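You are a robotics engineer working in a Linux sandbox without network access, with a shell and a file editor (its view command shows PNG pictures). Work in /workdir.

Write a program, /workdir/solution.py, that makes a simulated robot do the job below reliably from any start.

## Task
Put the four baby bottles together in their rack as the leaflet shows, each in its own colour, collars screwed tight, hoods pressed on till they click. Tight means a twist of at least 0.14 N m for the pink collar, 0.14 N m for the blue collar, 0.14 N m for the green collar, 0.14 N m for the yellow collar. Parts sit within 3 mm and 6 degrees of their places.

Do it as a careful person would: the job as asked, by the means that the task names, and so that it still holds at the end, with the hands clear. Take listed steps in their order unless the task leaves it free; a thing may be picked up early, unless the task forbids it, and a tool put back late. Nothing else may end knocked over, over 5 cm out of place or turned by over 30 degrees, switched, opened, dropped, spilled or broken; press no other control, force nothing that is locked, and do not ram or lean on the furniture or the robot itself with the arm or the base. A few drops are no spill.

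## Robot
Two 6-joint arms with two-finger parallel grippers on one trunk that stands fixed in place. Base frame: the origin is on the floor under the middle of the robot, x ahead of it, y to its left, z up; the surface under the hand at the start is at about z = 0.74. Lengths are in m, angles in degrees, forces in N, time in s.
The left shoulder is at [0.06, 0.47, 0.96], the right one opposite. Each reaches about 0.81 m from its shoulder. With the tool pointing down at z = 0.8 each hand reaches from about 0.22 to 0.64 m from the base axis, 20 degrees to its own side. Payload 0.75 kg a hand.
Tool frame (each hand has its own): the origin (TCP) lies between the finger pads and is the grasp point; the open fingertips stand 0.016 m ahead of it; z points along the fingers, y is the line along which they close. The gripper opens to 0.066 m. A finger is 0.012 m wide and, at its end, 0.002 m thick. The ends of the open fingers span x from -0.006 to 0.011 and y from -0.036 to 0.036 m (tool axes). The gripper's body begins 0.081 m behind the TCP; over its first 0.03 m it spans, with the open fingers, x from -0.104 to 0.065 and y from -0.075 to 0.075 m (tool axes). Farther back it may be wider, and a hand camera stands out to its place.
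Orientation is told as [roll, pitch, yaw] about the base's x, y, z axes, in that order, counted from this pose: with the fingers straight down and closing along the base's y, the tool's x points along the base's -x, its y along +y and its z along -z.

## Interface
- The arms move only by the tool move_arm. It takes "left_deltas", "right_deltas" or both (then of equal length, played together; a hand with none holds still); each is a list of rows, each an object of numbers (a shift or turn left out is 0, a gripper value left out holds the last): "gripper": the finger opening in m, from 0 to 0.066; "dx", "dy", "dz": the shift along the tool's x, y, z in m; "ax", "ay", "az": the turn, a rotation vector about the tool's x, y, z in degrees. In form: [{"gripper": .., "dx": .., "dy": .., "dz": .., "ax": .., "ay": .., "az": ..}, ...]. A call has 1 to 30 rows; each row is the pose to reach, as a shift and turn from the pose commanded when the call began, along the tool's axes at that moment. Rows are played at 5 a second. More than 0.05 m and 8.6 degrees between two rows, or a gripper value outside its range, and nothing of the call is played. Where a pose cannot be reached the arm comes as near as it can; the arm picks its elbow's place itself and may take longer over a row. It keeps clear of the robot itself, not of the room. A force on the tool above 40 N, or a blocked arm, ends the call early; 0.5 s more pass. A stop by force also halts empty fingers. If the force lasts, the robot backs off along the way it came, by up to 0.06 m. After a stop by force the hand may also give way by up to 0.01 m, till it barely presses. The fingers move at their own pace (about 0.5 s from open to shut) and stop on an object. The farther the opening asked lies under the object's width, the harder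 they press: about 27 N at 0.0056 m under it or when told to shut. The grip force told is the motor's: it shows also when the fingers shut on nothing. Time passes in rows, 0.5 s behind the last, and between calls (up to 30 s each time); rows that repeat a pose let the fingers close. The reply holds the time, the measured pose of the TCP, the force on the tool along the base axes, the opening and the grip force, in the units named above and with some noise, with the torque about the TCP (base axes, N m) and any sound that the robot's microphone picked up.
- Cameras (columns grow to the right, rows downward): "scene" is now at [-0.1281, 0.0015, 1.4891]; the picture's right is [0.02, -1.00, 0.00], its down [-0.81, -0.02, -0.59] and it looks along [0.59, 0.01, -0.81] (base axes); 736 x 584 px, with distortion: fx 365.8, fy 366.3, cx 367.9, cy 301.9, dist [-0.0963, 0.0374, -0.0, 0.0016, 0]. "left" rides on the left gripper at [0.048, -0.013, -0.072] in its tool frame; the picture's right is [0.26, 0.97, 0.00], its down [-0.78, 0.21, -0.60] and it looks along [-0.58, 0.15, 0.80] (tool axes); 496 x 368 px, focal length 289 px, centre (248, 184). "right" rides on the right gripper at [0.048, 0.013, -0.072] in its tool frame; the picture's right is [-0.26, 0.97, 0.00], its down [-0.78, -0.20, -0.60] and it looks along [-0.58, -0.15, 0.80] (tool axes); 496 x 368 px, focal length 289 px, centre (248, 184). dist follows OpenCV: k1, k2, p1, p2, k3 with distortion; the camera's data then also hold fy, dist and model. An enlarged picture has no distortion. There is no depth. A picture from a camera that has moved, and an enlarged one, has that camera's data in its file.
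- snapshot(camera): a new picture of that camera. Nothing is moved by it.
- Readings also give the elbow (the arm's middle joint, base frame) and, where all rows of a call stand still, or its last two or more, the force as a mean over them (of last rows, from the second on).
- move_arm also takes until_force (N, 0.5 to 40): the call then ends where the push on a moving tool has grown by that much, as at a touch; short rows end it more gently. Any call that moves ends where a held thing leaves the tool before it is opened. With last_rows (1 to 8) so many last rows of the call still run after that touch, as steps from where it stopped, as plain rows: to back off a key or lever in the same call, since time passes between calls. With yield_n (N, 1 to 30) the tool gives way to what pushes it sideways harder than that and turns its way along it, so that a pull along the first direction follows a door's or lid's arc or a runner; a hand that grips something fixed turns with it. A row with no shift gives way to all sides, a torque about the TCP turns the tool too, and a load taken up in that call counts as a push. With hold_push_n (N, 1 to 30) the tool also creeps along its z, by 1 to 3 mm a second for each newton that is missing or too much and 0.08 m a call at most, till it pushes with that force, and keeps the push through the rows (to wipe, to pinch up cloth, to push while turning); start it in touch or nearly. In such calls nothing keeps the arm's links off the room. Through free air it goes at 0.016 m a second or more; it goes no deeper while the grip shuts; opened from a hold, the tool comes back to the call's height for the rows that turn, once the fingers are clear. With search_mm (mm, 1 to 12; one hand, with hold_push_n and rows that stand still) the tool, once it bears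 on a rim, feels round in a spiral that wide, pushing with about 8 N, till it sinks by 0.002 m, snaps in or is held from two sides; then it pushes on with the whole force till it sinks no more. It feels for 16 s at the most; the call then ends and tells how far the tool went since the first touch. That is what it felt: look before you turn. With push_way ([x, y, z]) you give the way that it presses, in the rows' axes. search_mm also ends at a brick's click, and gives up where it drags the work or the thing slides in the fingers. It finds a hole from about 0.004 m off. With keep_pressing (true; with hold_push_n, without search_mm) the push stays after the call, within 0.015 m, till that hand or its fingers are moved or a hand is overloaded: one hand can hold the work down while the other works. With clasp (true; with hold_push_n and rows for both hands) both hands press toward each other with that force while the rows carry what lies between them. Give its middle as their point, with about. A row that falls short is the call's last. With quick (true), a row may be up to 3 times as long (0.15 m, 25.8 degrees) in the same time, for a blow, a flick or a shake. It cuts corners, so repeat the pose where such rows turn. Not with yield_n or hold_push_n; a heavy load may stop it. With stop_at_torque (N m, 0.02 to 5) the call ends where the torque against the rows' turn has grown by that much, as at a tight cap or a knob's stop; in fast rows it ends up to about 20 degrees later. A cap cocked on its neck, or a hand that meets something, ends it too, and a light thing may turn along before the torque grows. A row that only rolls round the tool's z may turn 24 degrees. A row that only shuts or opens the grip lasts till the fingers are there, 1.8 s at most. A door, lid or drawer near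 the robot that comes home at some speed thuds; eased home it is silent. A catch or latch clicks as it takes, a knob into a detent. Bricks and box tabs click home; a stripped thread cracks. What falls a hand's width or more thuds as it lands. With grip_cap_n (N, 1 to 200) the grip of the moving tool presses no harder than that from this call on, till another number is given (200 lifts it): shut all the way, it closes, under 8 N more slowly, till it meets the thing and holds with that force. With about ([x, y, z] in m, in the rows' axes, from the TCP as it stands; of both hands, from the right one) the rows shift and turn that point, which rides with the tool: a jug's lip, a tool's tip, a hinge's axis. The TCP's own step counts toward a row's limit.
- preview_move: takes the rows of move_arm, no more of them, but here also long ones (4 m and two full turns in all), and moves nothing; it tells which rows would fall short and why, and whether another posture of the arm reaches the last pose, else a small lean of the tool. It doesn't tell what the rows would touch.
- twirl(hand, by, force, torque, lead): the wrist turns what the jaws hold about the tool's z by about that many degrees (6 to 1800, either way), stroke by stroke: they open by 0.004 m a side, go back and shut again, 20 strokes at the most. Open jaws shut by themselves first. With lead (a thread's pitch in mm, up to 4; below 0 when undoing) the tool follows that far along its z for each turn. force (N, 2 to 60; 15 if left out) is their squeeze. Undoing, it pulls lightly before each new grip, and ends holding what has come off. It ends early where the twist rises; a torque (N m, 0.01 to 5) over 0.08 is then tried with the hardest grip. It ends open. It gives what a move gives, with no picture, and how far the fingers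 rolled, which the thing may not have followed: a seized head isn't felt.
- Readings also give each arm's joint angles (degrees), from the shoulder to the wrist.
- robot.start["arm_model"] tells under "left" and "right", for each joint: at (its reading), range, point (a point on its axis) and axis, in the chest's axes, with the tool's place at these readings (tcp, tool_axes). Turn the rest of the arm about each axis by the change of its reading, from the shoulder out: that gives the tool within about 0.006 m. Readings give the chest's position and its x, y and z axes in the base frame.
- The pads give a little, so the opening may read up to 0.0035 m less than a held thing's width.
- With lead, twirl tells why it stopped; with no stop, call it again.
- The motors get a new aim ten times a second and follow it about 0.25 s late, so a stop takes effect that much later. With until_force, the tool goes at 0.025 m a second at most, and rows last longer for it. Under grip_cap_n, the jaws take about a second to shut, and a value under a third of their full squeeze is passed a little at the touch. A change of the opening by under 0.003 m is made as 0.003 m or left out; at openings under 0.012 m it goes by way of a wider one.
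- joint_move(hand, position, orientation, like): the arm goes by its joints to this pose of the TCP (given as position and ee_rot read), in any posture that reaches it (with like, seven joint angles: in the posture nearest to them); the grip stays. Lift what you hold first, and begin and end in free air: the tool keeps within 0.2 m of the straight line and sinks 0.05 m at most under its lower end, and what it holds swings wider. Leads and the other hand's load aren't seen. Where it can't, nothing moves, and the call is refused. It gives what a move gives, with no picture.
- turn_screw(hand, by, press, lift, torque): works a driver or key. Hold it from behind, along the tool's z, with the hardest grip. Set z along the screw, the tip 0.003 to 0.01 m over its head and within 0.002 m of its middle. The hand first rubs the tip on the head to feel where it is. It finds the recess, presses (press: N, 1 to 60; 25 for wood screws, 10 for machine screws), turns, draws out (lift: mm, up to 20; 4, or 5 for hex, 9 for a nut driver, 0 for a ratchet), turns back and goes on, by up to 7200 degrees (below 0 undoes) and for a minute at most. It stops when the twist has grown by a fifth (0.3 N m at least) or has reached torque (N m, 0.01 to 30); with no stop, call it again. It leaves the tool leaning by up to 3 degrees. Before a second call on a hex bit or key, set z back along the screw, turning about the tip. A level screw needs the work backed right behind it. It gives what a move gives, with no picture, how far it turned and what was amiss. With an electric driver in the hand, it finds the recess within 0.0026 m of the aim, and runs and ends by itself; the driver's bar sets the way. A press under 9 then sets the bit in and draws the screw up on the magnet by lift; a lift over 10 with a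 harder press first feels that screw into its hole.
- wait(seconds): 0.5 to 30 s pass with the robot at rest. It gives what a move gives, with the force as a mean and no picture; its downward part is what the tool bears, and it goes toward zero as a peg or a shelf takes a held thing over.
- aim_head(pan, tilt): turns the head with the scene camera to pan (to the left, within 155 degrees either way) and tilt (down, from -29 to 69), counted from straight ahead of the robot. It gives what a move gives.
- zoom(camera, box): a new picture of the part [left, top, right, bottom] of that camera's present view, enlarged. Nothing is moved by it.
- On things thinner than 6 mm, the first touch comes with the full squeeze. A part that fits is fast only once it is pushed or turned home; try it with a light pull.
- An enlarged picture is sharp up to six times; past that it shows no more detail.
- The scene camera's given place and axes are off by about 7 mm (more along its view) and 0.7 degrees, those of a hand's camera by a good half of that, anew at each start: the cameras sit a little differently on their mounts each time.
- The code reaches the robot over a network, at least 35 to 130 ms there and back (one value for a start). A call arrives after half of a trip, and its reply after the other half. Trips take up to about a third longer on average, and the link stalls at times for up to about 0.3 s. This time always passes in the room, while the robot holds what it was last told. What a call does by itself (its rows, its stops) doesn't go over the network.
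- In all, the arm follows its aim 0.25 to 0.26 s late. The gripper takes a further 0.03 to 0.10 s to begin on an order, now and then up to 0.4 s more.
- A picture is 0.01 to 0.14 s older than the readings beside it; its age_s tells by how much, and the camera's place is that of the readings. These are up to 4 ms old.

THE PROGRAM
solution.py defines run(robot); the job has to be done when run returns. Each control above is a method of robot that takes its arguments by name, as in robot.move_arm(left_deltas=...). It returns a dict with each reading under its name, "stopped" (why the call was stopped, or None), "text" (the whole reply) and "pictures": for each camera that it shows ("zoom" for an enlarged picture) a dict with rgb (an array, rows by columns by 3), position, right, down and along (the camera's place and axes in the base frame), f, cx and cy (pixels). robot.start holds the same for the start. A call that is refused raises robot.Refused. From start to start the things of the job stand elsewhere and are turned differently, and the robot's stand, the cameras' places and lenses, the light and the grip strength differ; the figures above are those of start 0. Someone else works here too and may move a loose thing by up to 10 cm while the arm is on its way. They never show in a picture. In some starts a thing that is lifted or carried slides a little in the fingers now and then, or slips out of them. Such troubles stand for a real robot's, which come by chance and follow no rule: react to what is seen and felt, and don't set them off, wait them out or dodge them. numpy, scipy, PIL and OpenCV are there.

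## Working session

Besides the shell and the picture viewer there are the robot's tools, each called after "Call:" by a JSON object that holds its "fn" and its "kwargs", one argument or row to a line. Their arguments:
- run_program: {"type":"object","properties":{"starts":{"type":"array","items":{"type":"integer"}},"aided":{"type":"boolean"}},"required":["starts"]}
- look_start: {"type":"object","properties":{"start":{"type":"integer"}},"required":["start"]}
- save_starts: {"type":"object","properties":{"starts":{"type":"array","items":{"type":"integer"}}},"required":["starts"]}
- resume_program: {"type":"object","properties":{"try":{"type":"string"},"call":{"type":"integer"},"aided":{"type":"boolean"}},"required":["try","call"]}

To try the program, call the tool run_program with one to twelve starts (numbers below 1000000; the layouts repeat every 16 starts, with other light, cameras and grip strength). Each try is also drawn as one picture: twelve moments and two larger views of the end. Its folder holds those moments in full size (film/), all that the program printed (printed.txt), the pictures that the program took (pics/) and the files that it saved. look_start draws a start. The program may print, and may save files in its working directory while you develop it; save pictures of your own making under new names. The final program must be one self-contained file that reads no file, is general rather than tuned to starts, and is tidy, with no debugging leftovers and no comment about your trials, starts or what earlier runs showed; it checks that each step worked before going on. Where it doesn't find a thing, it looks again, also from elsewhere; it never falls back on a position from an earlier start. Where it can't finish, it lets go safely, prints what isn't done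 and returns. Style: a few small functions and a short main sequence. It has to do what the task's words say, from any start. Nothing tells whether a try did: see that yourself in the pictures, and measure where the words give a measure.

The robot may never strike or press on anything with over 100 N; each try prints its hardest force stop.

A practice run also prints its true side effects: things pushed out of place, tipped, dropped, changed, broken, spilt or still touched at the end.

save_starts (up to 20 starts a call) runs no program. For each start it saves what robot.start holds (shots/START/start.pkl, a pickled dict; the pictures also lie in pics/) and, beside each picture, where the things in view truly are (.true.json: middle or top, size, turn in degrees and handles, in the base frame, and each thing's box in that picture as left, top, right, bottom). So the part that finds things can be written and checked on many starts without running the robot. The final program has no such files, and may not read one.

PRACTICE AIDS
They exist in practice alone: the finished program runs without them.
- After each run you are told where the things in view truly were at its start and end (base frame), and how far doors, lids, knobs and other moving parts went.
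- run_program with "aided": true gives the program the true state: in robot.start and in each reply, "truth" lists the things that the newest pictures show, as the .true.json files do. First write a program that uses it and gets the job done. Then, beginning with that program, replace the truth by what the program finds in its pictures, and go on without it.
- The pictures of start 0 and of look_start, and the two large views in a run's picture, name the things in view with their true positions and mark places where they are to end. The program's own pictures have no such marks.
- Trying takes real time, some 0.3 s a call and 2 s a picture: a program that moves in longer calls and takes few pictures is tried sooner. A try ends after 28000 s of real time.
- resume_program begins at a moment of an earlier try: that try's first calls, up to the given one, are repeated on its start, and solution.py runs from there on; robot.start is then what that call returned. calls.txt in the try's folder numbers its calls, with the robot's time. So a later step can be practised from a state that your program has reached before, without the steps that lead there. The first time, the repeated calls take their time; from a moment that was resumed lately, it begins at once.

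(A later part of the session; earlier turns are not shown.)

```bash
cd /workdir && cat src/a_geom* src/b_shapes* src/c_vision*
```

```text
"""Puts four baby bottles together in their rack: bottles, vent tubes, teats, collars, hoods."""
import copy
import itertools
from collections import namedtuple

import cv2
import numpy as np
from scipy.spatial import ConvexHull, cKDTree
from scipy.spatial.transform import Rotation

TABLE = 0.74
UP = np.array([0., 0., 1.])
DOWNWARD = np.diag([-1., 1., -1.])
COLOURS = ('pink', 'blue', 'green', 'yellow')


# ---------------------------------------------------------------- geometry

def turn(vector):
    return Rotation.from_rotvec(vector, degrees=True).as_matrix()


def turn_of(matrix):
    return Rotation.from_matrix(matrix).as_rotvec(degrees=True)


def unit(v):
    return v / np.linalg.norm(v, axis=-1, keepdims=True)


def norm(v):
    return float(np.linalg.norm(v))


def heading(v):
    return float(np.degrees(np.arctan2(v[1], v[0])))


def wrap(angle):
    return (angle + 180) % 360 - 180


def swing(a, b):
    """The shortest turn that takes direction a to direction b."""
    c = np.cross(a, b)
    return turn(c / max(norm(c), 1e-12) * np.degrees(np.arctan2(norm(c), a @ b)))


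class Pose:
    def __init__(self, p, R=np.eye(3)):
        self.p, self.R = np.array(p, float), R

    def __matmul__(self, other):
        return Pose(self.out(other.p), self.R @ other.R)

    def inv(self):
        return Pose(-self.p @ self.R, self.R.T)

    def out(self, points):
        return points @ self.R.T + self.p

    def into(self, points):
        return (points - self.p) @ self.R

    def shifted(self, by):
        return Pose(self.p + by, self.R)

    def turned(self, Q, about):
        return Pose(about + Q @ (self.p - about), Q @ self.R)

    @property
    def axis(self):
        return self.R[:, 2]

    @property
    def lean(self):
        return float(np.degrees(np.arccos(np.clip(self.R[2, 2], -1, 1))))


class Shape:
    """A solid of revolution, given by its profile (r, z) in mm, anticlockwise."""
    CELL = 0.0002

    def __init__(self, profile):
        self.points = p = np.array(profile, float) / 1000
        self.steps = np.roll(p, -1, 0) - p
        self.normals = unit(self.steps[:, ::-1] * [1, -1])
        self.radius, self.height = p.max(0)
        self.middle = UP * self.height / 2
        self.bound = np.hypot(p[:, 0], p[:, 1] - self.height / 2).max()
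        self.skin = np.vstack([np.linspace(a, a + step, int(abs(step[1]) / 0.012) + 1, endpoint=False)
                               for a, step in zip(p, self.steps) if a[0] > 0])
        cells = p / self.CELL + [-0.5, 1.5]
        self.mask = np.zeros(cells.max(0)[::-1].astype(int) + 4, np.uint8)
        cv2.fillPoly(self.mask, [np.round(cells * 16).astype(np.int32)], 1, shift=4)

    def rests(self):
        """The ways it can lie on a flat top, upright first: the lean of its axis and the height of its middle."""
        hull = ConvexHull(np.vstack([self.points, self.points * [-1, 1]]) - [0, self.height / 2])
        lengths = np.linalg.norm(np.diff(hull.points[hull.simplices], axis=1)[:, 0], axis=1)
        return [(0., self.height / 2)] + [(np.degrees(np.arccos(-nz)), -depth) for (nr, nz, depth), length
                                          in zip(hull.equations, lengths) if nr > -0.01 and nz > -0.9 and length > 0.013]

    def inside(self, q):
        i = np.clip((q[..., 2] / self.CELL + 2).astype(int), 0, self.mask.shape[0] - 1)
        j = np.minimum((np.hypot(q[..., 0], q[..., 1]) / self.CELL).astype(int), self.mask.shape[1] - 1)
        return self.mask[i, j] > 0

    def hits(self, eye, points):
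        """How far from the eye the rays through the points first meet the solid (inf if never)."""
        rays = unit(points - eye)
        nearest = rays @ (self.middle - eye)
        near = np.linalg.norm(eye + rays * nearest[:, None] - self.middle, axis=1) < self.bound
        t = nearest[near, None] + np.arange(-self.bound, self.bound, 0.0008)
        far = np.full(len(points), np.inf)
        far[near] = np.where(self.inside(eye + rays[near, None] * t[..., None]), t, np.inf).min(1, initial=np.inf)
        return far

    def contour(self, eye, gap):
        """Points where the line of sight grazes the surface, with their outward normals."""
        rho, found = np.hypot(*eye[:2]) + 1e-9, []
        for i, ((r, z), n, step) in enumerate(zip(self.points, self.normals, self.steps)):
            m = self.normals[i - 1]
            if r > 0 and m[0] * n[1] > m[1] * n[0]:
                a = np.linspace(-np.pi, np.pi, int(2 * np.pi * r / gap) + 2, endpoint=False)
                g, h = (v[0] * (rho * np.cos(a) - r) + v[1] * (eye[2] - z) for v in (m, n))
                k = g * h < 0
                blend = unit(abs(h[k, None]) * m + abs(g[k, None]) * n)
                found.append(np.c_[np.tile([r, z], (k.sum(), 1)), a[k], blend])
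            side = n[0] * r - n[1] * (eye[2] - z)
            if abs(side) < abs(n[0]) * rho and r + step[0] / 2 > 0:
                count, a = int(norm(step) / gap) + 1, np.arccos(side / (n[0] * rho))
                line = self.points[i] + np.outer((np.arange(count) + 0.5) / count, step)
                found += [np.c_[line, np.tile([b, *n], (count, 1))] for b in (a, -a)]
        r, z, a, nr, nz = np.vstack(found).T
        c, s = np.cos(a + np.arctan2(eye[1], eye[0])), np.sin(a + np.arctan2(eye[1], eye[0]))
        return np.c_[r * c, r * s, z], np.c_[nr * c, nr * s, nz]


SHAPES = dict(
    holder=Shape([(0, 0), (7.5, 0), (7.5, 50), (0, 50)]),
    ring=Shape([(26.6, 0), (31.2, 0), (31.2, 19.5), (27.9, 19.5), (26.6, 17.6)]),
    bottle=Shape([(0, 0), (24, 0), (25.5, 3), (25.5, 56), (26, 56), (26, 70), (23.8, 75), (18.8, 82.8), (18.8, 98), (0, 98)]),
    vent=Shape([(0, 0), (2.8, 0), (3.8, 1.5), (3.8, 38), (12.8, 38), (15.8, 40.4), (15.8, 42.7), (18.5, 42.7), (18.5, 45),
                (7.2, 45), (7.2, 54.5), (5.8, 56), (0, 56)]),
    teat=Shape([(0, 0), (18.3, 0), (18.3, 2.6), (14.8, 2.6), (14.8, 12.3), (11.5, 17), (6, 24.5), (5.1, 31.5), (6, 38),
                (4.2, 41), (2.5, 42), (0, 42)]),
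    collar=Shape([(20, 0), (26, 0), (26, 13.5), (22.3, 13.5), (22.3, 19), (15.8, 19), (15.8, 16.3), (20, 16.3)]),
    hood=Shape([(0, 0), (26, 0), (23.8, 41), (22.2, 45.8), (19.3, 48.8), (16, 50), (0, 50)]))
VENT_STEM = 0.036


class Part:
    def __init__(self, kind, colour, pose, squash=1.):
        self.kind, self.colour, self.pose, self.shape, self.squash = kind, colour, pose, SHAPES[kind], squash

    def __str__(self):
        return self.kind if self.kind == self.colour else f'{self.colour} {self.kind}'

    def at(self, pose):
        return Part(self.kind, self.colour, pose, self.squash)

    def shifted(self, by):
        return self.at(self.pose.shifted(by))

    @property
    def middle(self):
        return self.pose.out(self.shape.middle)

    @property
    def bulk(self):
        """The middle of what shows most of it."""
        return self.pose.out(UP * 0.044) if self.kind == 'vent' else self.middle

    @property
    def in_holder(self):
        return self.kind == 'vent' and self.pose.lean < 20 and 0.009 < self.pose.p[2] - TABLE < 0.025

    def columns(self):
        """Upright cylinders that enclose the part: x, y, radius, top."""
        r, z = self.shape.skin.T
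        centres = self.pose.out(np.outer(z, UP))
        return np.c_[centres[:, :2], r, centres[:, 2] + r * norm(self.pose.axis[:2])]

    def hits(self, eye, points):
        return self.shape.hits(self.pose.into(eye) / self.squash, self.pose.into(points) / self.squash)

    def outline(self, eye, others=(), gap=0.002):
        """The stretch of the part's outline that shows against another colour, with its normals."""
        points, normals = self.shape.contour(self.pose.into(eye) / self.squash, gap)
        shown = (points[:, 2] > VENT_STEM) | (not self.in_holder)
        points, normals = self.pose.out(points[shown] * self.squash), normals[shown] @ self.pose.R.T
        beside, far = points + normals * 0.0006, np.linalg.norm(points - eye, axis=1)
        free = np.isinf(self.hits(eye, beside))
        for other in others:
            if norm(np.cross(unit(self.middle - eye), other.middle - eye)) < 2 * self.shape.bound + other.shape.bound:
                free &= other.hits(eye, beside) > (1e3 if alike(other.colour, self.colour) else far)
        return points[free], normals[free]


# ---------------------------------------------------------------- pictures

TINTS = dict(pink=(5, 15, 0.3), blue=(-118, 10, 0.33), green=(147, 20, 0.3), yellow=(82, 5, 0.42),
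             vent=(-67, 10, 0.3), teat=(68, 5, 0.42))  # hue, its leeway, full strength
PALE = np.array([0.012, 0.012, -0.024])  # pale things are a little warm on the whole
TINT_AXES = np.array([[1, 1], [-1, 1], [0, -2]]) / np.sqrt([2, 6])


def tint(rgb):
    """A colour without its brightness, as a point in a plane with grey at the origin."""
    return np.log(rgb + np.float32(12)) @ TINT_AXES.astype(np.float32)


def likeness(rgb, colour):
    """How much each pixel has this part colour: 1 for the colour, 0 for grey, less for other colours."""
    (hue, leeway, full), (u, v) = TINTS[colour], np.moveaxis(tint(rgb), -1, 0)
    off = np.radians(np.maximum(abs(wrap(np.degrees(np.arctan2(v, u)) - hue)) - leeway, 0))
    like = np.minimum(np.hypot(u, v) / full, 1) * (np.cos(off) - 1.5 * np.sin(off))
    return np.maximum(like, -0.3) * np.clip(rgb.max(-1) / 20 - 1.5, 0, 1)


def alike(colour, other):
    return colour in TINTS and other in TINTS and abs(TINTS[colour][0] - TINTS[other][0]) < 20


def is_gripper(rgb):
    return (rgb.max(-1) < 70) & (np.linalg.norm(tint(rgb), axis=-1) < 0.18)


def white_balance(picture):
    """The gains that take a camera's colour cast off the pale things in its picture."""
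    rgb = cv2.blur(picture['rgb'].astype(np.float32), (5, 5))
    logs = np.log(rgb[(rgb.min(-1) > 70) & (rgb.max(-1) < 250) & (np.linalg.norm(tint(rgb), axis=-1) < 0.25)])
    cast = np.percentile(logs.T - logs.mean(1), [8, 92], axis=1).mean(0) if len(logs) > 5000 else PALE
    return np.exp(PALE - cast)


def told_pose(picture):
    u, _, v = np.linalg.svd(np.array([picture['right'], picture['down'], picture['along']]).T)
    return Pose(picture['position'], u @ v)


class View:
    """A picture with the pose of its camera."""

    def __init__(self, picture, pose, gains, arm=None):
        self.rgb, self.pose, self.arm = np.minimum(picture['rgb'] * gains, 255).astype(np.float32), pose, arm
        self.f, self.centre = picture['f'], np.array([picture['cx'], picture['cy']]) - 0.5
        self.size, self.maps = np.array(self.rgb.shape[1::-1]), {}
        self.smooth = cv2.GaussianBlur(self.rgb, (0, 0), 0.8)
        self.clear = np.pad(~is_gripper(self.smooth)[2:-2, 2:-2], 2).astype(np.float32)

    def seen_from(self, pose):
        view = copy.copy(self)
        view.pose = pose
        return view

    def pixel(self, points):
        q = self.pose.into(points)
        return q[..., :2] / np.maximum(q[..., 2:], 1e-3) * self.f + self.centre

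    def on_level(self, pixels, z):
        rays = np.c_[(pixels - self.centre) / self.f, np.ones(len(pixels))] @ self.pose.R.T
        return self.pose.p + rays * (z - self.pose.p[2]) / np.minimum(rays[:, 2:], -1e-3)

    def shows(self, pixels, margin=3):
        return ((pixels > margin) & (pixels < self.size - margin - 1)).all(-1)

    def sees(self, pixels):
        """Which pixels are in the picture and not on a gripper."""
        return sample(self.clear, pixels) > 0.5

    def scale(self, point):
        """Pixels per metre at this point."""
        return self.f / max(self.pose.into(point)[2], 0.02)

    def like(self, colour):
        if colour not in self.maps:
            self.maps[colour] = likeness(self.smooth, colour)
        return self.maps[colour]

    def edges(self, colour, points, normals, reach):
        """Seeks a colour's border across an outline. Gives the outline points with the borders found."""
        pixels = self.pixel(points)
        across = unit(self.pixel(points + normals * 1e-4) - pixels + 1e-9)
        t = np.arange(-reach - 4, reach + 4.1, 0.5)
        lines = pixels[:, None] + across[:, None] * t[:, None]
        rgb = np.mean([sample(self.rgb, lines + k * across[:, None, ::-1] * [-1, 1]) for k in (-1, 0, 1)], 0)
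        like = likeness(rgb, colour)
        contrast = np.linalg.norm(rgb[:, 10:-6] - rgb[:, 6:-10], axis=2)
        drop = (like[:, :-16] + like[:, 3:-13] - like[:, 16:] - like[:, 13:-3]) / 2
        clear = self.sees(lines)
        drop *= clear[:, 16:] & clear[:, :-16]
        rows, last = np.arange(len(points)), contrast.shape[1] - 2
        j = np.clip((drop * contrast).argmax(1), 1, last)
        for _ in range(2):
            j = np.clip(j + np.argmax([contrast[rows, j + k] for k in (-1, 0, 1)], 0) - 1, 1, last)
        a, b, c = (contrast[rows, j + k] for k in (-1, 0, 1))
        offset = t[8:-8][j] + 0.5 * np.clip((a - c) / (2 * (a - 2 * b + c) - 1e-4), -1, 1)
        found = pixels + across * offset[:, None]
        good = (drop[rows, j] > 0.2) & (b > 8) & self.shows(found)
        return points[good], found[good], across[good]


def sample(image, pixels):
    grid = np.clip(pixels, -1e4, 1e4).astype(np.float32)
    return cv2.remap(image, grid[..., 0], grid[..., 1], cv2.INTER_LINEAR, borderMode=cv2.BORDER_REPLICATE)


def match(view, part, shifts, others=()):
    """From 0 to 1, for each shift of the part: its colour lies inside of its outline and not outside."""
    points, normals = part.outline(view.pose.p, others, gap=0.004)
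    if len(points) < 6:
        return np.zeros(len(shifts))
    margin = max(0.002, 2 / view.scale(part.middle))
    inner, outer = (view.pixel(points + side * normals + shifts[:, None]) for side in (-margin, margin))
    seen = view.sees(inner) & view.sees(outer)
    inner, outer = sample(view.like(part.colour), inner), sample(view.like(part.colour), outer)
    gain = np.clip((inner - outer) / 0.4, -0.5, 1) * np.clip(inner / 0.4 + 0.3, 0, 1)
    return (gain * seen).sum(1) / np.maximum(seen.sum(1), 0.7 * len(points))


def seek(view, parts, radius, others=(), plane=np.eye(3)[:2]):
    """The shift of the parts within a radius, level or in a plane, that matches best, and how well."""
    shift = np.zeros(3)
    for span, count in ((radius, min(int(radius / 0.002) + 1, 24)), (0.003, 3)):
        steps = np.linspace(-span, span, 2 * count + 1)
        shifts = np.array(list(itertools.product(steps, steps))) @ plane
        scores = np.mean([match(view, part.shifted(shift), shifts,
                                [*others, *(p.shifted(shift) for p in parts if p is not part)]) for part in parts], 0)
        shift = shift + shifts[scores.argmax()]
    return shift, scores.max()


def robust_step(J, r):
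    """The step that brings the misses r down, with little heed to the wild ones."""
    step = np.zeros(J.shape[1])
    for _ in range(6):
        w = (1 + ((r + J @ step) / 1.5) ** 2) ** -0.5
        step = -np.linalg.solve((J.T * w) @ J, (J.T * w) @ r)
    return step


def fit(views, part, spread, others=(), reaches=(4, 2.5, 1.5, 1.5), prior=None, axes=np.eye(3)):
    """Fits the part's outline, which may show a little wide or narrow, to the pictures. Spread: how far off its
    pose may be, as mm along the axes and degrees of lean. Gives the part, the share of its outline that fits,
    and the covariance of its place."""
    prior = prior or part
    weight, x = 1 / np.square([*spread, 0.4 if part.kind in ('bottle', 'hood') else 0.2]), np.zeros(6)
    x[:3], x[3:5] = (part.middle - prior.middle) @ axes * 1000, (turn_of(part.pose.R @ prior.pose.R.T) @ prior.pose.R)[:2]

    def posed(y):
        return prior.pose.turned(turn(prior.pose.R[:, :2] @ y[3:5]), prior.middle).shifted(axes @ y[:3] / 1000)

    for reach in reaches:
        found, expected = [], 0
        for view in views:
            points, normals = part.outline(view.pose.p, others, gap=0.0015)
            if len(points):
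                mm = view.scale(part.middle) / 1000
                expected += view.sees(view.pixel(points + normals * 0.001)[None]).sum()
                points, pixels, across = view.edges(part.colour, points, normals, max(2, round(reach * mm)))
                found.append((view, mm, part.pose.into(points), pixels, across))
        if sum(len(f[2]) for f in found) < 12:
            return part, 0., np.diag(1 / weight[:3])

        def misses(y):
            pose = posed(y)
            return np.concatenate([(((view.pixel(pose.out(points)) - pixels) * across).sum(1) + y[5] * mm) / max(mm, 1.5) / 0.3
                                   for view, mm, points, pixels, across in found])

        for _ in range(4):
            r = misses(x)
            J = np.array([misses(x + 0.01 * e) - r for e in np.eye(6)]).T / 0.01
            w = 0.25 / (1 + (r / reach) ** 2)
            information = (J.T * w) @ J + np.diag(weight)
            x = x - np.linalg.solve(information, (J.T * w) @ r + weight * x)
        part = part.at(posed(x))
    return part, min(1., (abs(misses(x)) < 2.5).sum() / max(expected, 30)), np.linalg.inv(information)[:3, :3]
```

```bash
cd /workdir && cat src/d_arm* src/e_survey* src/f_plan*
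```

```text
# ---------------------------------------------------------------- the arms

class Trouble(Exception):
    """A step did not work."""


JOINTS = [0, 1, 3, 4, 5, 6]
OPEN = 0.066
WRIST = np.array([0, 0, -0.2])
REACH = 0.598
FINGER = np.array([[19, 15, -24], [9.2, 2, 16], [9.2, 0, 16], [-4.2, 0, 16], [-13.5, 3, -24]]) / 1000  # its outline at the tip


class Arm:
    """One arm. Poses are those of the real tool: the readings put right by the arm's calibration."""
    SPREAD = np.r_[2, 2, 2, 3, 3, 2, [3] * 3, [0.3] * 3, [4] * 3, 0.4, 0.4]  # of the errors: joints, camera, shoulder
    STIFFNESS = np.array([4, 4, 4, 2, 2, 2])

    def __init__(self, rig, side):
        self.rig, self.side = rig, side
        start = rig.robot.start
        model, chest = start['arm_model'][side], np.array(start['chest position'])
        self.axes, self.pivots = unit(np.array(model['axis'])[JOINTS]), np.array(model['point'])[JOINTS] + chest
        self.zero, self.limits = np.array(model['at'])[JOINTS], np.array(model['range'])[JOINTS] + [4, -4]
        self.tool = Pose(model['tcp'] + chest, Rotation.from_matrix(np.array(model['tool_axes']).T).as_matrix())
        self.mount = self.tool.inv() @ told_pose(start['pictures'][side])
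        self.shoulder, self.gains = self.pivots[1], white_balance(start['pictures'][side])
        self.errors = np.zeros(17)
        self.q, self.aim, self.strain, self.push = self.zero.copy(), self.zero.copy(), np.zeros(6), 0
        self.held, self.held_width, self.mishaps, self.parked = None, 0., 0, False

    def chain(self, q):
        """The tool's pose at these joint angles, and its Jacobian (mm and degrees per degree)."""
        R, t, axes, pivots = np.eye(3), np.zeros(3), [], []
        for axis, pivot, Q in zip(self.axes, self.pivots, turn(self.axes * (q - self.zero)[:, None])):
            axes.append(R @ axis)
            pivots.append(R @ pivot + t)
            R, t = R @ Q, t + R @ (pivot - Q @ pivot)
        pose = Pose(t, R) @ self.tool
        return pose, np.c_[np.radians(np.cross(axes, pose.p - pivots)) * 1000, axes].T

    def real(self, q, errors=None):
        """As chain, with the errors of the joints and of the shoulder's place."""
        errors = self.errors if errors is None else errors
        pose, J = self.chain(q + errors[:6])
        return pose.turned(turn([*errors[15:], 0]), self.shoulder).shifted(errors[12:15] / 1000), J

    def eye(self, errors=None):
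        """The hand camera's pose on the tool."""
        errors = self.errors if errors is None else errors
        return Pose(self.mount.p + errors[6:9] / 1000, turn(errors[9:12]) @ self.mount.R)

    def solve(self, goal, q, model=None):
        """Joint angles near q for the goal, and by how many mm or degrees they miss it."""
        for _ in range(25):
            pose, J = (model or self.real)(q)
            miss = np.r_[(goal.p - pose.p) * 1000, turn_of(goal.R @ pose.R.T)]
            if abs(miss).max() < 0.01:
                break
            step = np.linalg.solve(J.T @ J + 1e-4 * np.eye(6), J.T @ miss)
            q = q + step * min(1, 15 / abs(step).max())
        return q, abs(miss).max()

    def posture(self, goal):
        """Joint angles for the goal with the elbow up and the wrist bent; None if there are none."""
        q = np.array([self.zero[0], 25, 70, 0, 70, 0.])
        q[0] += self.axes[0, 2] * wrap(heading(goal.out(WRIST) - self.shoulder) - heading(self.chain(q)[0].p - self.shoulder))
        pose, J = self.chain(q)
        q[5] = heading(swing(goal.axis, pose.axis) @ goal.R[:, 0] @ pose.R) * (J[3:, 5] @ pose.axis)
        q, miss = self.solve(goal, q)
        q[5] = wrap(q[5])
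        fits = miss < 1 and q[4] > 10 and abs(q[3]) < 125 and (q == np.clip(q, *self.limits.T)).all()
        return q if fits else None

    def stretch(self, pose):
        return norm(pose.out(WRIST) - self.shoulder)

    def within_reach(self, pose):
        """The pose, drawn toward the shoulder as far as it takes to reach it."""
        way = pose.out(WRIST) - self.shoulder
        spare = np.sqrt(max(REACH ** 2 - way[2] ** 2, 0)) - norm(way[:2])
        return pose.shifted(unit(way * [1, 1, 0]) * min(spare, 0))

    def angles(self, told, q):
        """Joint angles that fit a told pose of the tool better than the rounded readings q do."""
        pose, J = self.chain(q)
        miss, w = np.r_[(told.p - pose.p) * 1000, turn_of(told.R @ pose.R.T)], np.array([1, 1, 1, 2, 2, 2])
        return q + np.linalg.solve((J.T * w ** 2) @ J + np.eye(6), J.T @ (miss * w ** 2))

    def read(self, reply):
        R = Rotation.from_euler('xyz', reply[self.side + '_ee_rot'], degrees=True).as_matrix() @ DOWNWARD
        self.q = self.angles(Pose(reply[self.side + '_position'], R), np.array(reply[self.side + '_joint angles'])[JOINTS])
        self.width, self.force = reply[self.side + '_grip_width'], np.array(reply[self.side + '_force'])
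        self.twist = self.pose.R[2] @ R.T @ reply[self.side + '_torque']  # about the true upright

    @property
    def pose(self):
        return self.real(self.q)[0]

    @property
    def load(self):
        """The held part where it is now."""
        return self.held.at(self.pose @ self.held.pose)

    def facing(self, point, tilt=0., yaw=0., roll=0.):
        """A pose at the point, the fingers leaning away from the shoulder by tilt."""
        R = turn(UP * (heading(point - self.shoulder) + yaw)) @ turn([0, -tilt, 0]) @ turn(UP * roll) @ DOWNWARD
        return Pose(point, R)

    def play(self, q):
        """How far each joint's aim has to lie off it to move it backward and forward against friction and weight."""
        lever = -self.chain(q)[1][2, 1]
        return (np.array([-0.16, -1.15 - 0.165 * lever, -0.9, -0.15, -0.18, -0.18]),
                np.array([0.19, 0.35 - 0.062 * lever, 0.05, 0.15, 0.2, 0.18]))

    def line(self, goals, step):
        """Joint angles along straight lines through the goals."""
        path = [self.q]
        for goal in goals:
            first = path[-1]
            start = self.real(first)[0]
            last = self.posture(goal) if norm(turn_of(goal.R @ start.R.T)) > 20 else None
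            last, miss = self.solve(goal, first if last is None else last)
            if miss > 3:
                raise Trouble('a pose is out of reach')
            count = int(max(norm(goal.p - start.p) / step, abs(last - first).max() / 7, norm(turn_of(goal.R @ start.R.T)) / 7)) + 1
            for share in np.arange(1, count + 1) / count:
                q = first + share * (last - first)
                path.append(self.solve(self.within_reach(Pose(start.p + share * (goal.p - start.p), self.real(q)[0].R)), q)[0])

    def follow(self, path, push=0., grip=None, **options):
        """Plays a path of joint angles. Each aim leads its joint by the joint's play and by what it takes
        to push downward with this force, which is eased in."""
        aims, reached, way = [], path[0] + self.strain, np.zeros(6)
        loaded = self.push or push
        while len(aims) < len(path) - 1 or self.push < push:
            q, self.push = path[min(len(aims) + 1, len(path) - 1)], min(self.push + 3, push)
            self.strain = -self.push * np.degrees(self.chain(q)[1][2]) / 1000 / self.STIFFNESS
            moves = abs(q + self.strain - reached) > [0.03, 0.03, 0.04, 0.1, 0.1, 0.3]
            way, reached = np.where(moves, np.sign(q + self.strain - reached), way), np.where(moves, q + self.strain, reached)
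            back, forth = self.play(q)
            lead = (back + forth) / 2 + way * (forth - back) / 2
            aims.append(reached + lead)
        reply = self.play_aims(aims, grip, **options)
        if reply['stopped'] or push > 20 and self.force[2] < 4:  # the robot has dropped its aim
            self.aim, self.strain, self.push = self.q.copy(), np.zeros(6), 0
        elif not loaded:
            slack = self.aim - self.q
            self.aim += np.where(way, 0.5 * (lead - slack), np.clip(slack, back - 0.1, forth + 0.1) - slack)
        if self.held and self.width < 0.5 * self.held_width:
            part, self.held = self.held, None
            raise Trouble(f'the {part} slipped out')
        return reply

    def play_aims(self, aims, grip, **options):
        dense = [self.aim]
        for aim in aims:
            a, b = self.chain(dense[-1])[0], self.chain(aim)[0]
            count = int(max(norm(b.p - a.p) / 0.047, norm(turn_of(b.R @ a.R.T)) / 8.2)) + 1
            dense += list(np.linspace(dense[-1], aim, count + 1)[1:])
        for first in range(1, len(dense), 30):
            rows, origin = [], self.chain(self.aim)[0].inv()
            for aim in dense[first:first + 30]:
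                step = origin @ self.chain(aim)[0]
                rows.append(dict(zip(('dx', 'dy', 'dz', 'ax', 'ay', 'az'), map(float, np.r_[step.p, turn_of(step.R)]))))
            if grip is not None:
                rows = [dict(row, gripper=float(grip)) for row in rows]
            reply = self.rig.call('move_arm', **{self.side + '_deltas': rows}, **options)
            self.aim = aim.copy()
            if reply['stopped']:
                break
        return reply

    def move(self, *goals, step=0.035, **options):
        return self.follow(self.line(goals, step), **options)

    def glide(self, *goals, **options):
        """A move that should touch nothing."""
        if self.move(*goals, **options)['stopped']:
            raise Trouble(f'the {self.side} arm was stopped on its way')

    def settle(self, goal, within=0.001, tries=5, point=np.zeros(3)):
        """Corrects until a point on the tool is this near to where the goal has it."""
        for _ in range(tries):
            if norm(self.pose.out(point) - goal.out(point)) < within:
                break
            self.glide(goal)

    def grip(self, width, **options):
        return self.rig.call('move_arm', **{self.side + '_deltas': [{'gripper': float(width)}]}, **options)

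    def shut(self, force):
        """Shuts the fingers, with each joint's aim in the middle of its play so that the hand keeps still."""
        self.follow([self.q, self.q])
        self.grip(0, grip_cap_n=force)

    def look(self):
        """A picture by the hand camera, with the fingers masked."""
        picture = self.rig.robot.snapshot(camera=self.side)['pictures'][self.side]
        self.q = self.angles(told_pose(picture) @ self.mount.inv(), self.q)
        self.view = view = View(picture, self.pose @ self.eye(), self.gains, self)
        view.q = self.q
        for side in (-1, 1):
            corners = view.pixel(self.pose.out((FINGER + [0, self.width / 2, 0]) * [1, side, 1]))
            corners[[0, -1]] += 8 * (corners[[0, -1]] - corners[[1, -2]])
            cv2.fillPoly(view.clear, [corners.astype(np.int32)], 0)
        return view


class Rig:
    def __init__(self, robot):
        self.robot = robot
        self.left, self.right = self.arms = Arm(self, 'left'), Arm(self, 'right')
        self.head = robot.start['pictures']['scene']
        self.errors, self.gains, self.clicked = np.zeros(6), white_balance(self.head), False
        self.hear(robot.start)

    def hear(self, reply):
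        self.last = reply
        self.clicked |= any(line.startswith('heard') and ('snap' in line or 'click' in line) for line in reply['text'].split('\n'))
        for arm in self.arms:
            arm.read(reply)
        return reply

    def call(self, control, **arguments):
        return self.hear(getattr(self.robot, control)(**arguments))

    def other(self, arm):
        return self.right if arm is self.left else self.left

    def eye(self, errors=None):
        errors = self.errors if errors is None else errors
        return told_pose(self.head) @ Pose(errors[:3] / 1000, turn(errors[3:]))

    def look(self, point, size):
        """An enlarged picture by the head's camera, of this size in m around the point."""
        lens, q = self.head, self.eye().into(point)
        flat, whole = q[:2] / q[2], np.array(lens['rgb'].shape[1::-1])
        flat *= 1 + np.polyval([*lens.get('dist', [0, 0])[1::-1], 0], flat @ flat)
        half = whole / 2 * np.clip(size / q[2] * lens['f'] / whole[1], 1 / 6, 1)
        centre = np.clip(flat * lens['f'] + [lens['cx'], lens['cy']], half, whole - half)
        box = [int(round(v)) for v in (*(centre - half), *(centre + half))]
        return View(self.robot.zoom(camera='scene', box=box)['pictures']['zoom'], self.eye(), self.gains)


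# ---------------------------------------------------------------- finding the parts

FLOOR = TABLE + 0.003
RING_FOOT = TABLE + 0.0095
ALL_PARTS = [(kind, c) for kind in ('ring', 'bottle', 'collar', 'hood') for c in COLOURS] + [('vent', 'vent'), ('teat', 'teat')] * 4


def table_edge(view, behind):
    """The x at which the table top ends toward the robot, going from a point on it."""
    xs, ys = np.arange(behind[0], 0.15, -0.002), behind[1] + np.linspace(-0.06, 0.06, 13)
    strip = sample(view.smooth, view.pixel(np.array([[(x, y, TABLE) for y in ys] for x in xs])))
    change = np.median(np.linalg.norm(tint(strip[6:]) - tint(strip[:-6]), axis=2), axis=1)
    return xs[6 + np.argmax(change > 0.4 * change.max())]


def patches(view, colour, known, span):
    """For each patch of the colour within a span of x that no known part covers, a grid of pixels over it."""
    mask = (view.like(colour) > 0.55).astype(np.uint8)
    for part in known:
        if alike(part.colour, colour):
            points, normals = part.shape.contour(part.pose.into(view.pose.p), 0.006)
            cv2.fillConvexPoly(mask, cv2.convexHull(view.pixel(part.pose.out(points + 0.003 * normals)).astype(np.int32)), 0)
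    mask = cv2.morphologyEx(mask, cv2.MORPH_OPEN, np.ones((3, 3)))
    for left, top, width, height, area in cv2.connectedComponentsWithStats(mask)[2][1:]:
        middle = view.on_level(np.array([[left + width / 2, top + height / 2]]), FLOOR + 0.03)[0]
        mm = view.scale(middle) / 1000
        if 200 < area / mm ** 2 < 20000 and span[0] - 0.02 < middle[0] < span[1] + 0.05:
            yield np.mgrid[left:left + width:2.5 * mm, top:top + height:2.5 * mm].reshape(2, -1).T


def stances(kind, usual):
    """How a part of this kind may rest: the lean of its axis and the z of its middle."""
    rests = [(lean, FLOOR + height) for lean, height in SHAPES[kind].rests()]
    if kind == 'ring':
        return [(0, RING_FOOT + SHAPES[kind].height / 2)]
    if kind == 'vent':
        return [(0, rests[0][1] + 0.011)] + rests[:2 if usual else None]
    return rests[:1 if usual else None]


def guesses(view, kind, colour, pixels, usual, known):
    """The parts of this kind that might make a patch, each with its match and its weight of evidence."""
    for lean, z in stances(kind, usual):
        places, found = view.on_level(pixels, z), []
        for yaw in range(0, 360 if 0 < lean < 179 else 1, 15):
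            part = Part(kind, colour, Pose(places.mean(0), turn(UP * yaw) @ turn([0, lean, 0])))
            part = part.shifted(places.mean(0) - part.middle)
            scores = match(view, part, places - part.middle)
            found.append((scores.max(), part.shifted(places[scores.argmax()] - part.middle)))
        score, part = max(found, key=lambda f: f[0])
        if score > 0.3:
            shift, score = seek(view, [part], 0.002, known)
            part = part.shifted(shift)
            outline = view.pixel(part.outline(view.pose.p, known)[0]).astype(np.float32)
            if len(outline):
                yield part, score, (score - (0.6 if lean else 0.5)) * cv2.arcLength(cv2.convexHull(outline), True) / view.scale(part.middle), view


def same_thing(a, b, eye):
    """Whether two finds take the same place, or stem from the same patch of colour."""
    apart, both = norm(a.middle - b.middle), a.shape.radius + b.shape.radius
    aside = norm(np.cross(unit(a.bulk - eye), b.bulk - eye))
    return apart < 0.45 * both or alike(a.colour, b.colour) and (apart < 0.65 * both or aside < 0.42 * both)


def find_parts(views, wanted, known, span):
    """Finds the wanted parts: first the clear ones as they usually stand or lie, then the rest, and last those
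    so far back that they may be drawings on the leaflet."""
    wanted, found = list(wanted), []
    for usual, least, back in ((True, 0.8, 0.06), (True, 0.68, 0.06), (False, 0.55, 0.06), (True, 0.7, 0), (False, 0.42, 0.06)):
        options = []
        for view, colour in itertools.product(views, sorted({c for _, c in wanted})):
            kinds = sorted({k for k, c in wanted if c == colour})
            for pixels, kind in itertools.product(patches(view, colour, known + found, span), kinds):
                options += guesses(view, kind, colour, pixels, usual, known + found)
        for part, score, _, view in sorted(options, key=lambda option: -option[2]):
            fresh = not any(same_thing(part, other, view.pose.p) for other in known + found)
            if fresh and score > least and (part.kind, part.colour) in wanted and span[0] < part.middle[0] < span[1] - back:
                wanted.remove((part.kind, part.colour))
                found.append(part)
    return found


def find_holders(view, span):
    """The empty vent holders, each told by its dark bore in a white rim."""
    grey = view.smooth.mean(2)
    mm = view.scale(view.on_level(view.size[None] / 2, FLOOR)[0]) / 1000
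    rim = cv2.morphologyEx(grey, cv2.MORPH_CLOSE, cv2.getStructuringElement(cv2.MORPH_ELLIPSE, (int(6 * mm) * 2 + 1,) * 2))
    _, _, boxes, middles = cv2.connectedComponentsWithStats((grey < 0.55 * rim).astype(np.uint8))
    found = []
    for (_, _, width, height, area), middle in zip(boxes[1:], middles[1:]):
        top = view.on_level(middle[None], FLOOR + SHAPES['holder'].height)[0]
        ring = sample(view.smooth, view.pixel(top + 0.006 * turn(np.outer(range(0, 360, 45), UP))[:, 0])[None])[0]
        white = np.linalg.norm(tint(ring), axis=1).max() < 0.2 and ring.mean(1).min() > 0.7 * rim[int(middle[1]), int(middle[0])]
        if white and 15 < area / mm ** 2 < 80 and max(width, height) < 13 * mm and span[0] < top[0] < span[1]:
            found.append(Part('holder', None, Pose(top - UP * SHAPES['holder'].height)))
    return found


# ---------------------------------------------------------------- choosing grasps and ways

PAD = np.array([0.0025, 0, 0.010])
TIP_CORNERS = FINGER[2:4]
SPINS = [Pose([0, 0, 0], turn(UP * angle)) for angle in range(0, 360, 15)]
PLAY = 0.007  # of each open finger beside what it is to grip
Grip = namedtuple('Grip', 'width height force')
FROM_ABOVE = dict(bottle=Grip(0.0376, 0.084, 12), vent=Grip(0.0144, 0.0475, 9), teat=Grip(0.0296, 0.006, 6),
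                  collar=Grip(0.0528, 0.003, 16), hood=Grip(0.05, 0.022, 9))  # height: of the fingertips
FROM_ANY_SIDE = dict(bottle=[(Grip(0.051, 0.04, 12), 70, 120)], teat=[(Grip(0.0366, 0.001, 7), 70, 130)],
                     vent=[(Grip(0.0076, 0.018, 12), 70, 130), (Grip(0.037, 0.044, 9), 30, 130)],
                     collar=[(Grip(0.0528, 0.006, 16), 80, 180)], hood=[(Grip(0.052, 0.01, 9), 70, 180)])  # of the pads
MOST_TILT = 50  # a part that is held more aslant than this has to be passed to the other hand
Plan = namedtuple('Plan', 'cost arm part grip grasp')


def tool_on(height, tilt, tips=True):
    """The tool's pose in a part's axes: leaning off the axis by tilt, the fingertips or the pads at a height."""
    R = turn([0, -tilt, 0]) @ DOWNWARD
    return Pose(UP * (height - tips * ((TIP_CORNERS - PAD) @ R[2]).min()) - R @ PAD, R)


def all_round(frame, tool):
    return [frame @ spin @ tool for spin in SPINS]


def opening_for(width):
    return min(width + 2 * PLAY, OPEN)


def gripper_points(arm, width, play=0.):
    """Points on the fingers (the tips first), the body and the camera, in the tool's axes. The fingers take up the
    room from this width outward by their play."""
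    fingers = [(PAD[0] + i * (0.007 + 0.24 * s), side * (width / 2 + j * (play + 0.002 + 0.33 * s)), 0.016 - s)
               for s in (0, 0.008, 0.016, 0.025, 0.035, 0.05, 0.065, 0.08) for i in (-1, 0, 1) for j in (0, 1) for side in (-1, 1)]
    body = list(itertools.product(np.linspace(-0.104, 0.065, 9), np.linspace(-0.075, 0.075, 8), [-0.081]))
    wrist = list(itertools.product((-0.06, 0, 0.06), (-0.06, 0, 0.06), (-0.13, -0.2)))
    camera = arm.mount.out(np.array(list(itertools.product((-0.02, 0, 0.02), (-0.02, 0, 0.02), (0, -0.03)))))
    return np.vstack([fingers, body, wrist, camera])


def columns_of(things):
    return np.vstack([[[9, 9, 0, TABLE]]] + [thing.columns() for thing in things])


def clearance(points, columns):
    aside = np.linalg.norm(points[:, None, :2] - columns[:, :2], axis=2) - columns[:, 2]
    return np.maximum(aside, points[:, 2:] - columns[:, 3]).min()


def pose_costs(arm, poses, width, things, wall=np.inf, lift=0.05):
    """How poor each pose is: stretched, twisted, or near to things, the table or whatever stands behind a wall."""
    R, p = np.array([pose.R for pose in poses]), np.array([pose.p for pose in poses])
    way = p + R @ WRIST - arm.shoulder
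    stretch = np.maximum(np.linalg.norm(way, axis=1), np.linalg.norm(way + UP * lift, axis=1))
    twist = np.degrees(np.arccos(np.clip((R[:, :2, 1] * unit(way[:, 1::-1] * [-1, 1])).sum(1), -1, 1)))
    costs = np.where(stretch < REACH, np.maximum(stretch - 0.57, 0) * 200 + twist * 0.03, np.inf)
    columns = columns_of(t for t in things if norm((t.middle - p.mean(0))[:2]) < 0.26)
    local = gripper_points(arm, width, PLAY)
    for i in np.flatnonzero(costs < np.inf):
        points = poses[i].out(local)
        room = min(clearance(points, columns), points[48:, 2].min() - FLOOR - 0.008,
                   (wall + 0.2 * (points[:, 2] - TABLE) - points[:, 0]).min(), 4 * (points[:, 2].min() - FLOOR) + 0.008)
        costs[i] += max(0.014 - room, 0) * 800 + 40 * (room < 0.001)
    return costs


def cheapest(arm, poses, costs):
    """The cheapest of the poses that the arm can take, with its cost."""
    for i in np.argsort(costs)[:30]:
        if costs[i] < np.inf and arm.posture(poses[i]) is not None:
            return costs[i], poses[i]
    return np.inf, None


def carried_points(arm):
    points = gripper_points(arm, arm.width)
    if arm.held:
        r, z = arm.held.shape.skin.T
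        points = np.vstack([points] + [arm.held.pose.out(spin.out(np.c_[r, 0 * r, z])) for spin in SPINS[::3]])
    return points


def travel(arm, goal, things, opening=None):
    """Goes up, across above all things, and down to the goal."""
    top, points = columns_of(things)[:, 3].max(), carried_points(arm)
    stops = [arm.within_reach(pose.shifted(UP * max(top + 0.025 - pose.out(points)[:, 2].min(), 0))) for pose in (arm.pose, goal)]
    short = norm(goal.p - arm.pose.p) < 0.045 and norm(turn_of(goal.R @ arm.pose.R.T)) < 20
    arm.parked = False
    arm.glide(*([] if short else stops), arm.within_reach(goal), grip=opening)


def viewpoint(arm, pose, part):
    """The pose, drawn back till the part lies well inside the hand camera's picture."""
    for _ in range(25):
        _, down, along = (pose @ arm.eye()).into(part.bulk)
        if down - part.shape.radius > -0.42 * along or pose.p[0] < 0.27:
            break
        pose = pose.shifted(unit(pose.R[:, 0] * [1, 1, 0]) * 0.01)
    return arm.within_reach(pose)


def park(arm, things):
    if not arm.parked:
        travel(arm, arm.facing(np.array([0.3, np.sign(arm.shoulder[1]) * 0.55, 1.04])), things)
    arm.parked = True
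```

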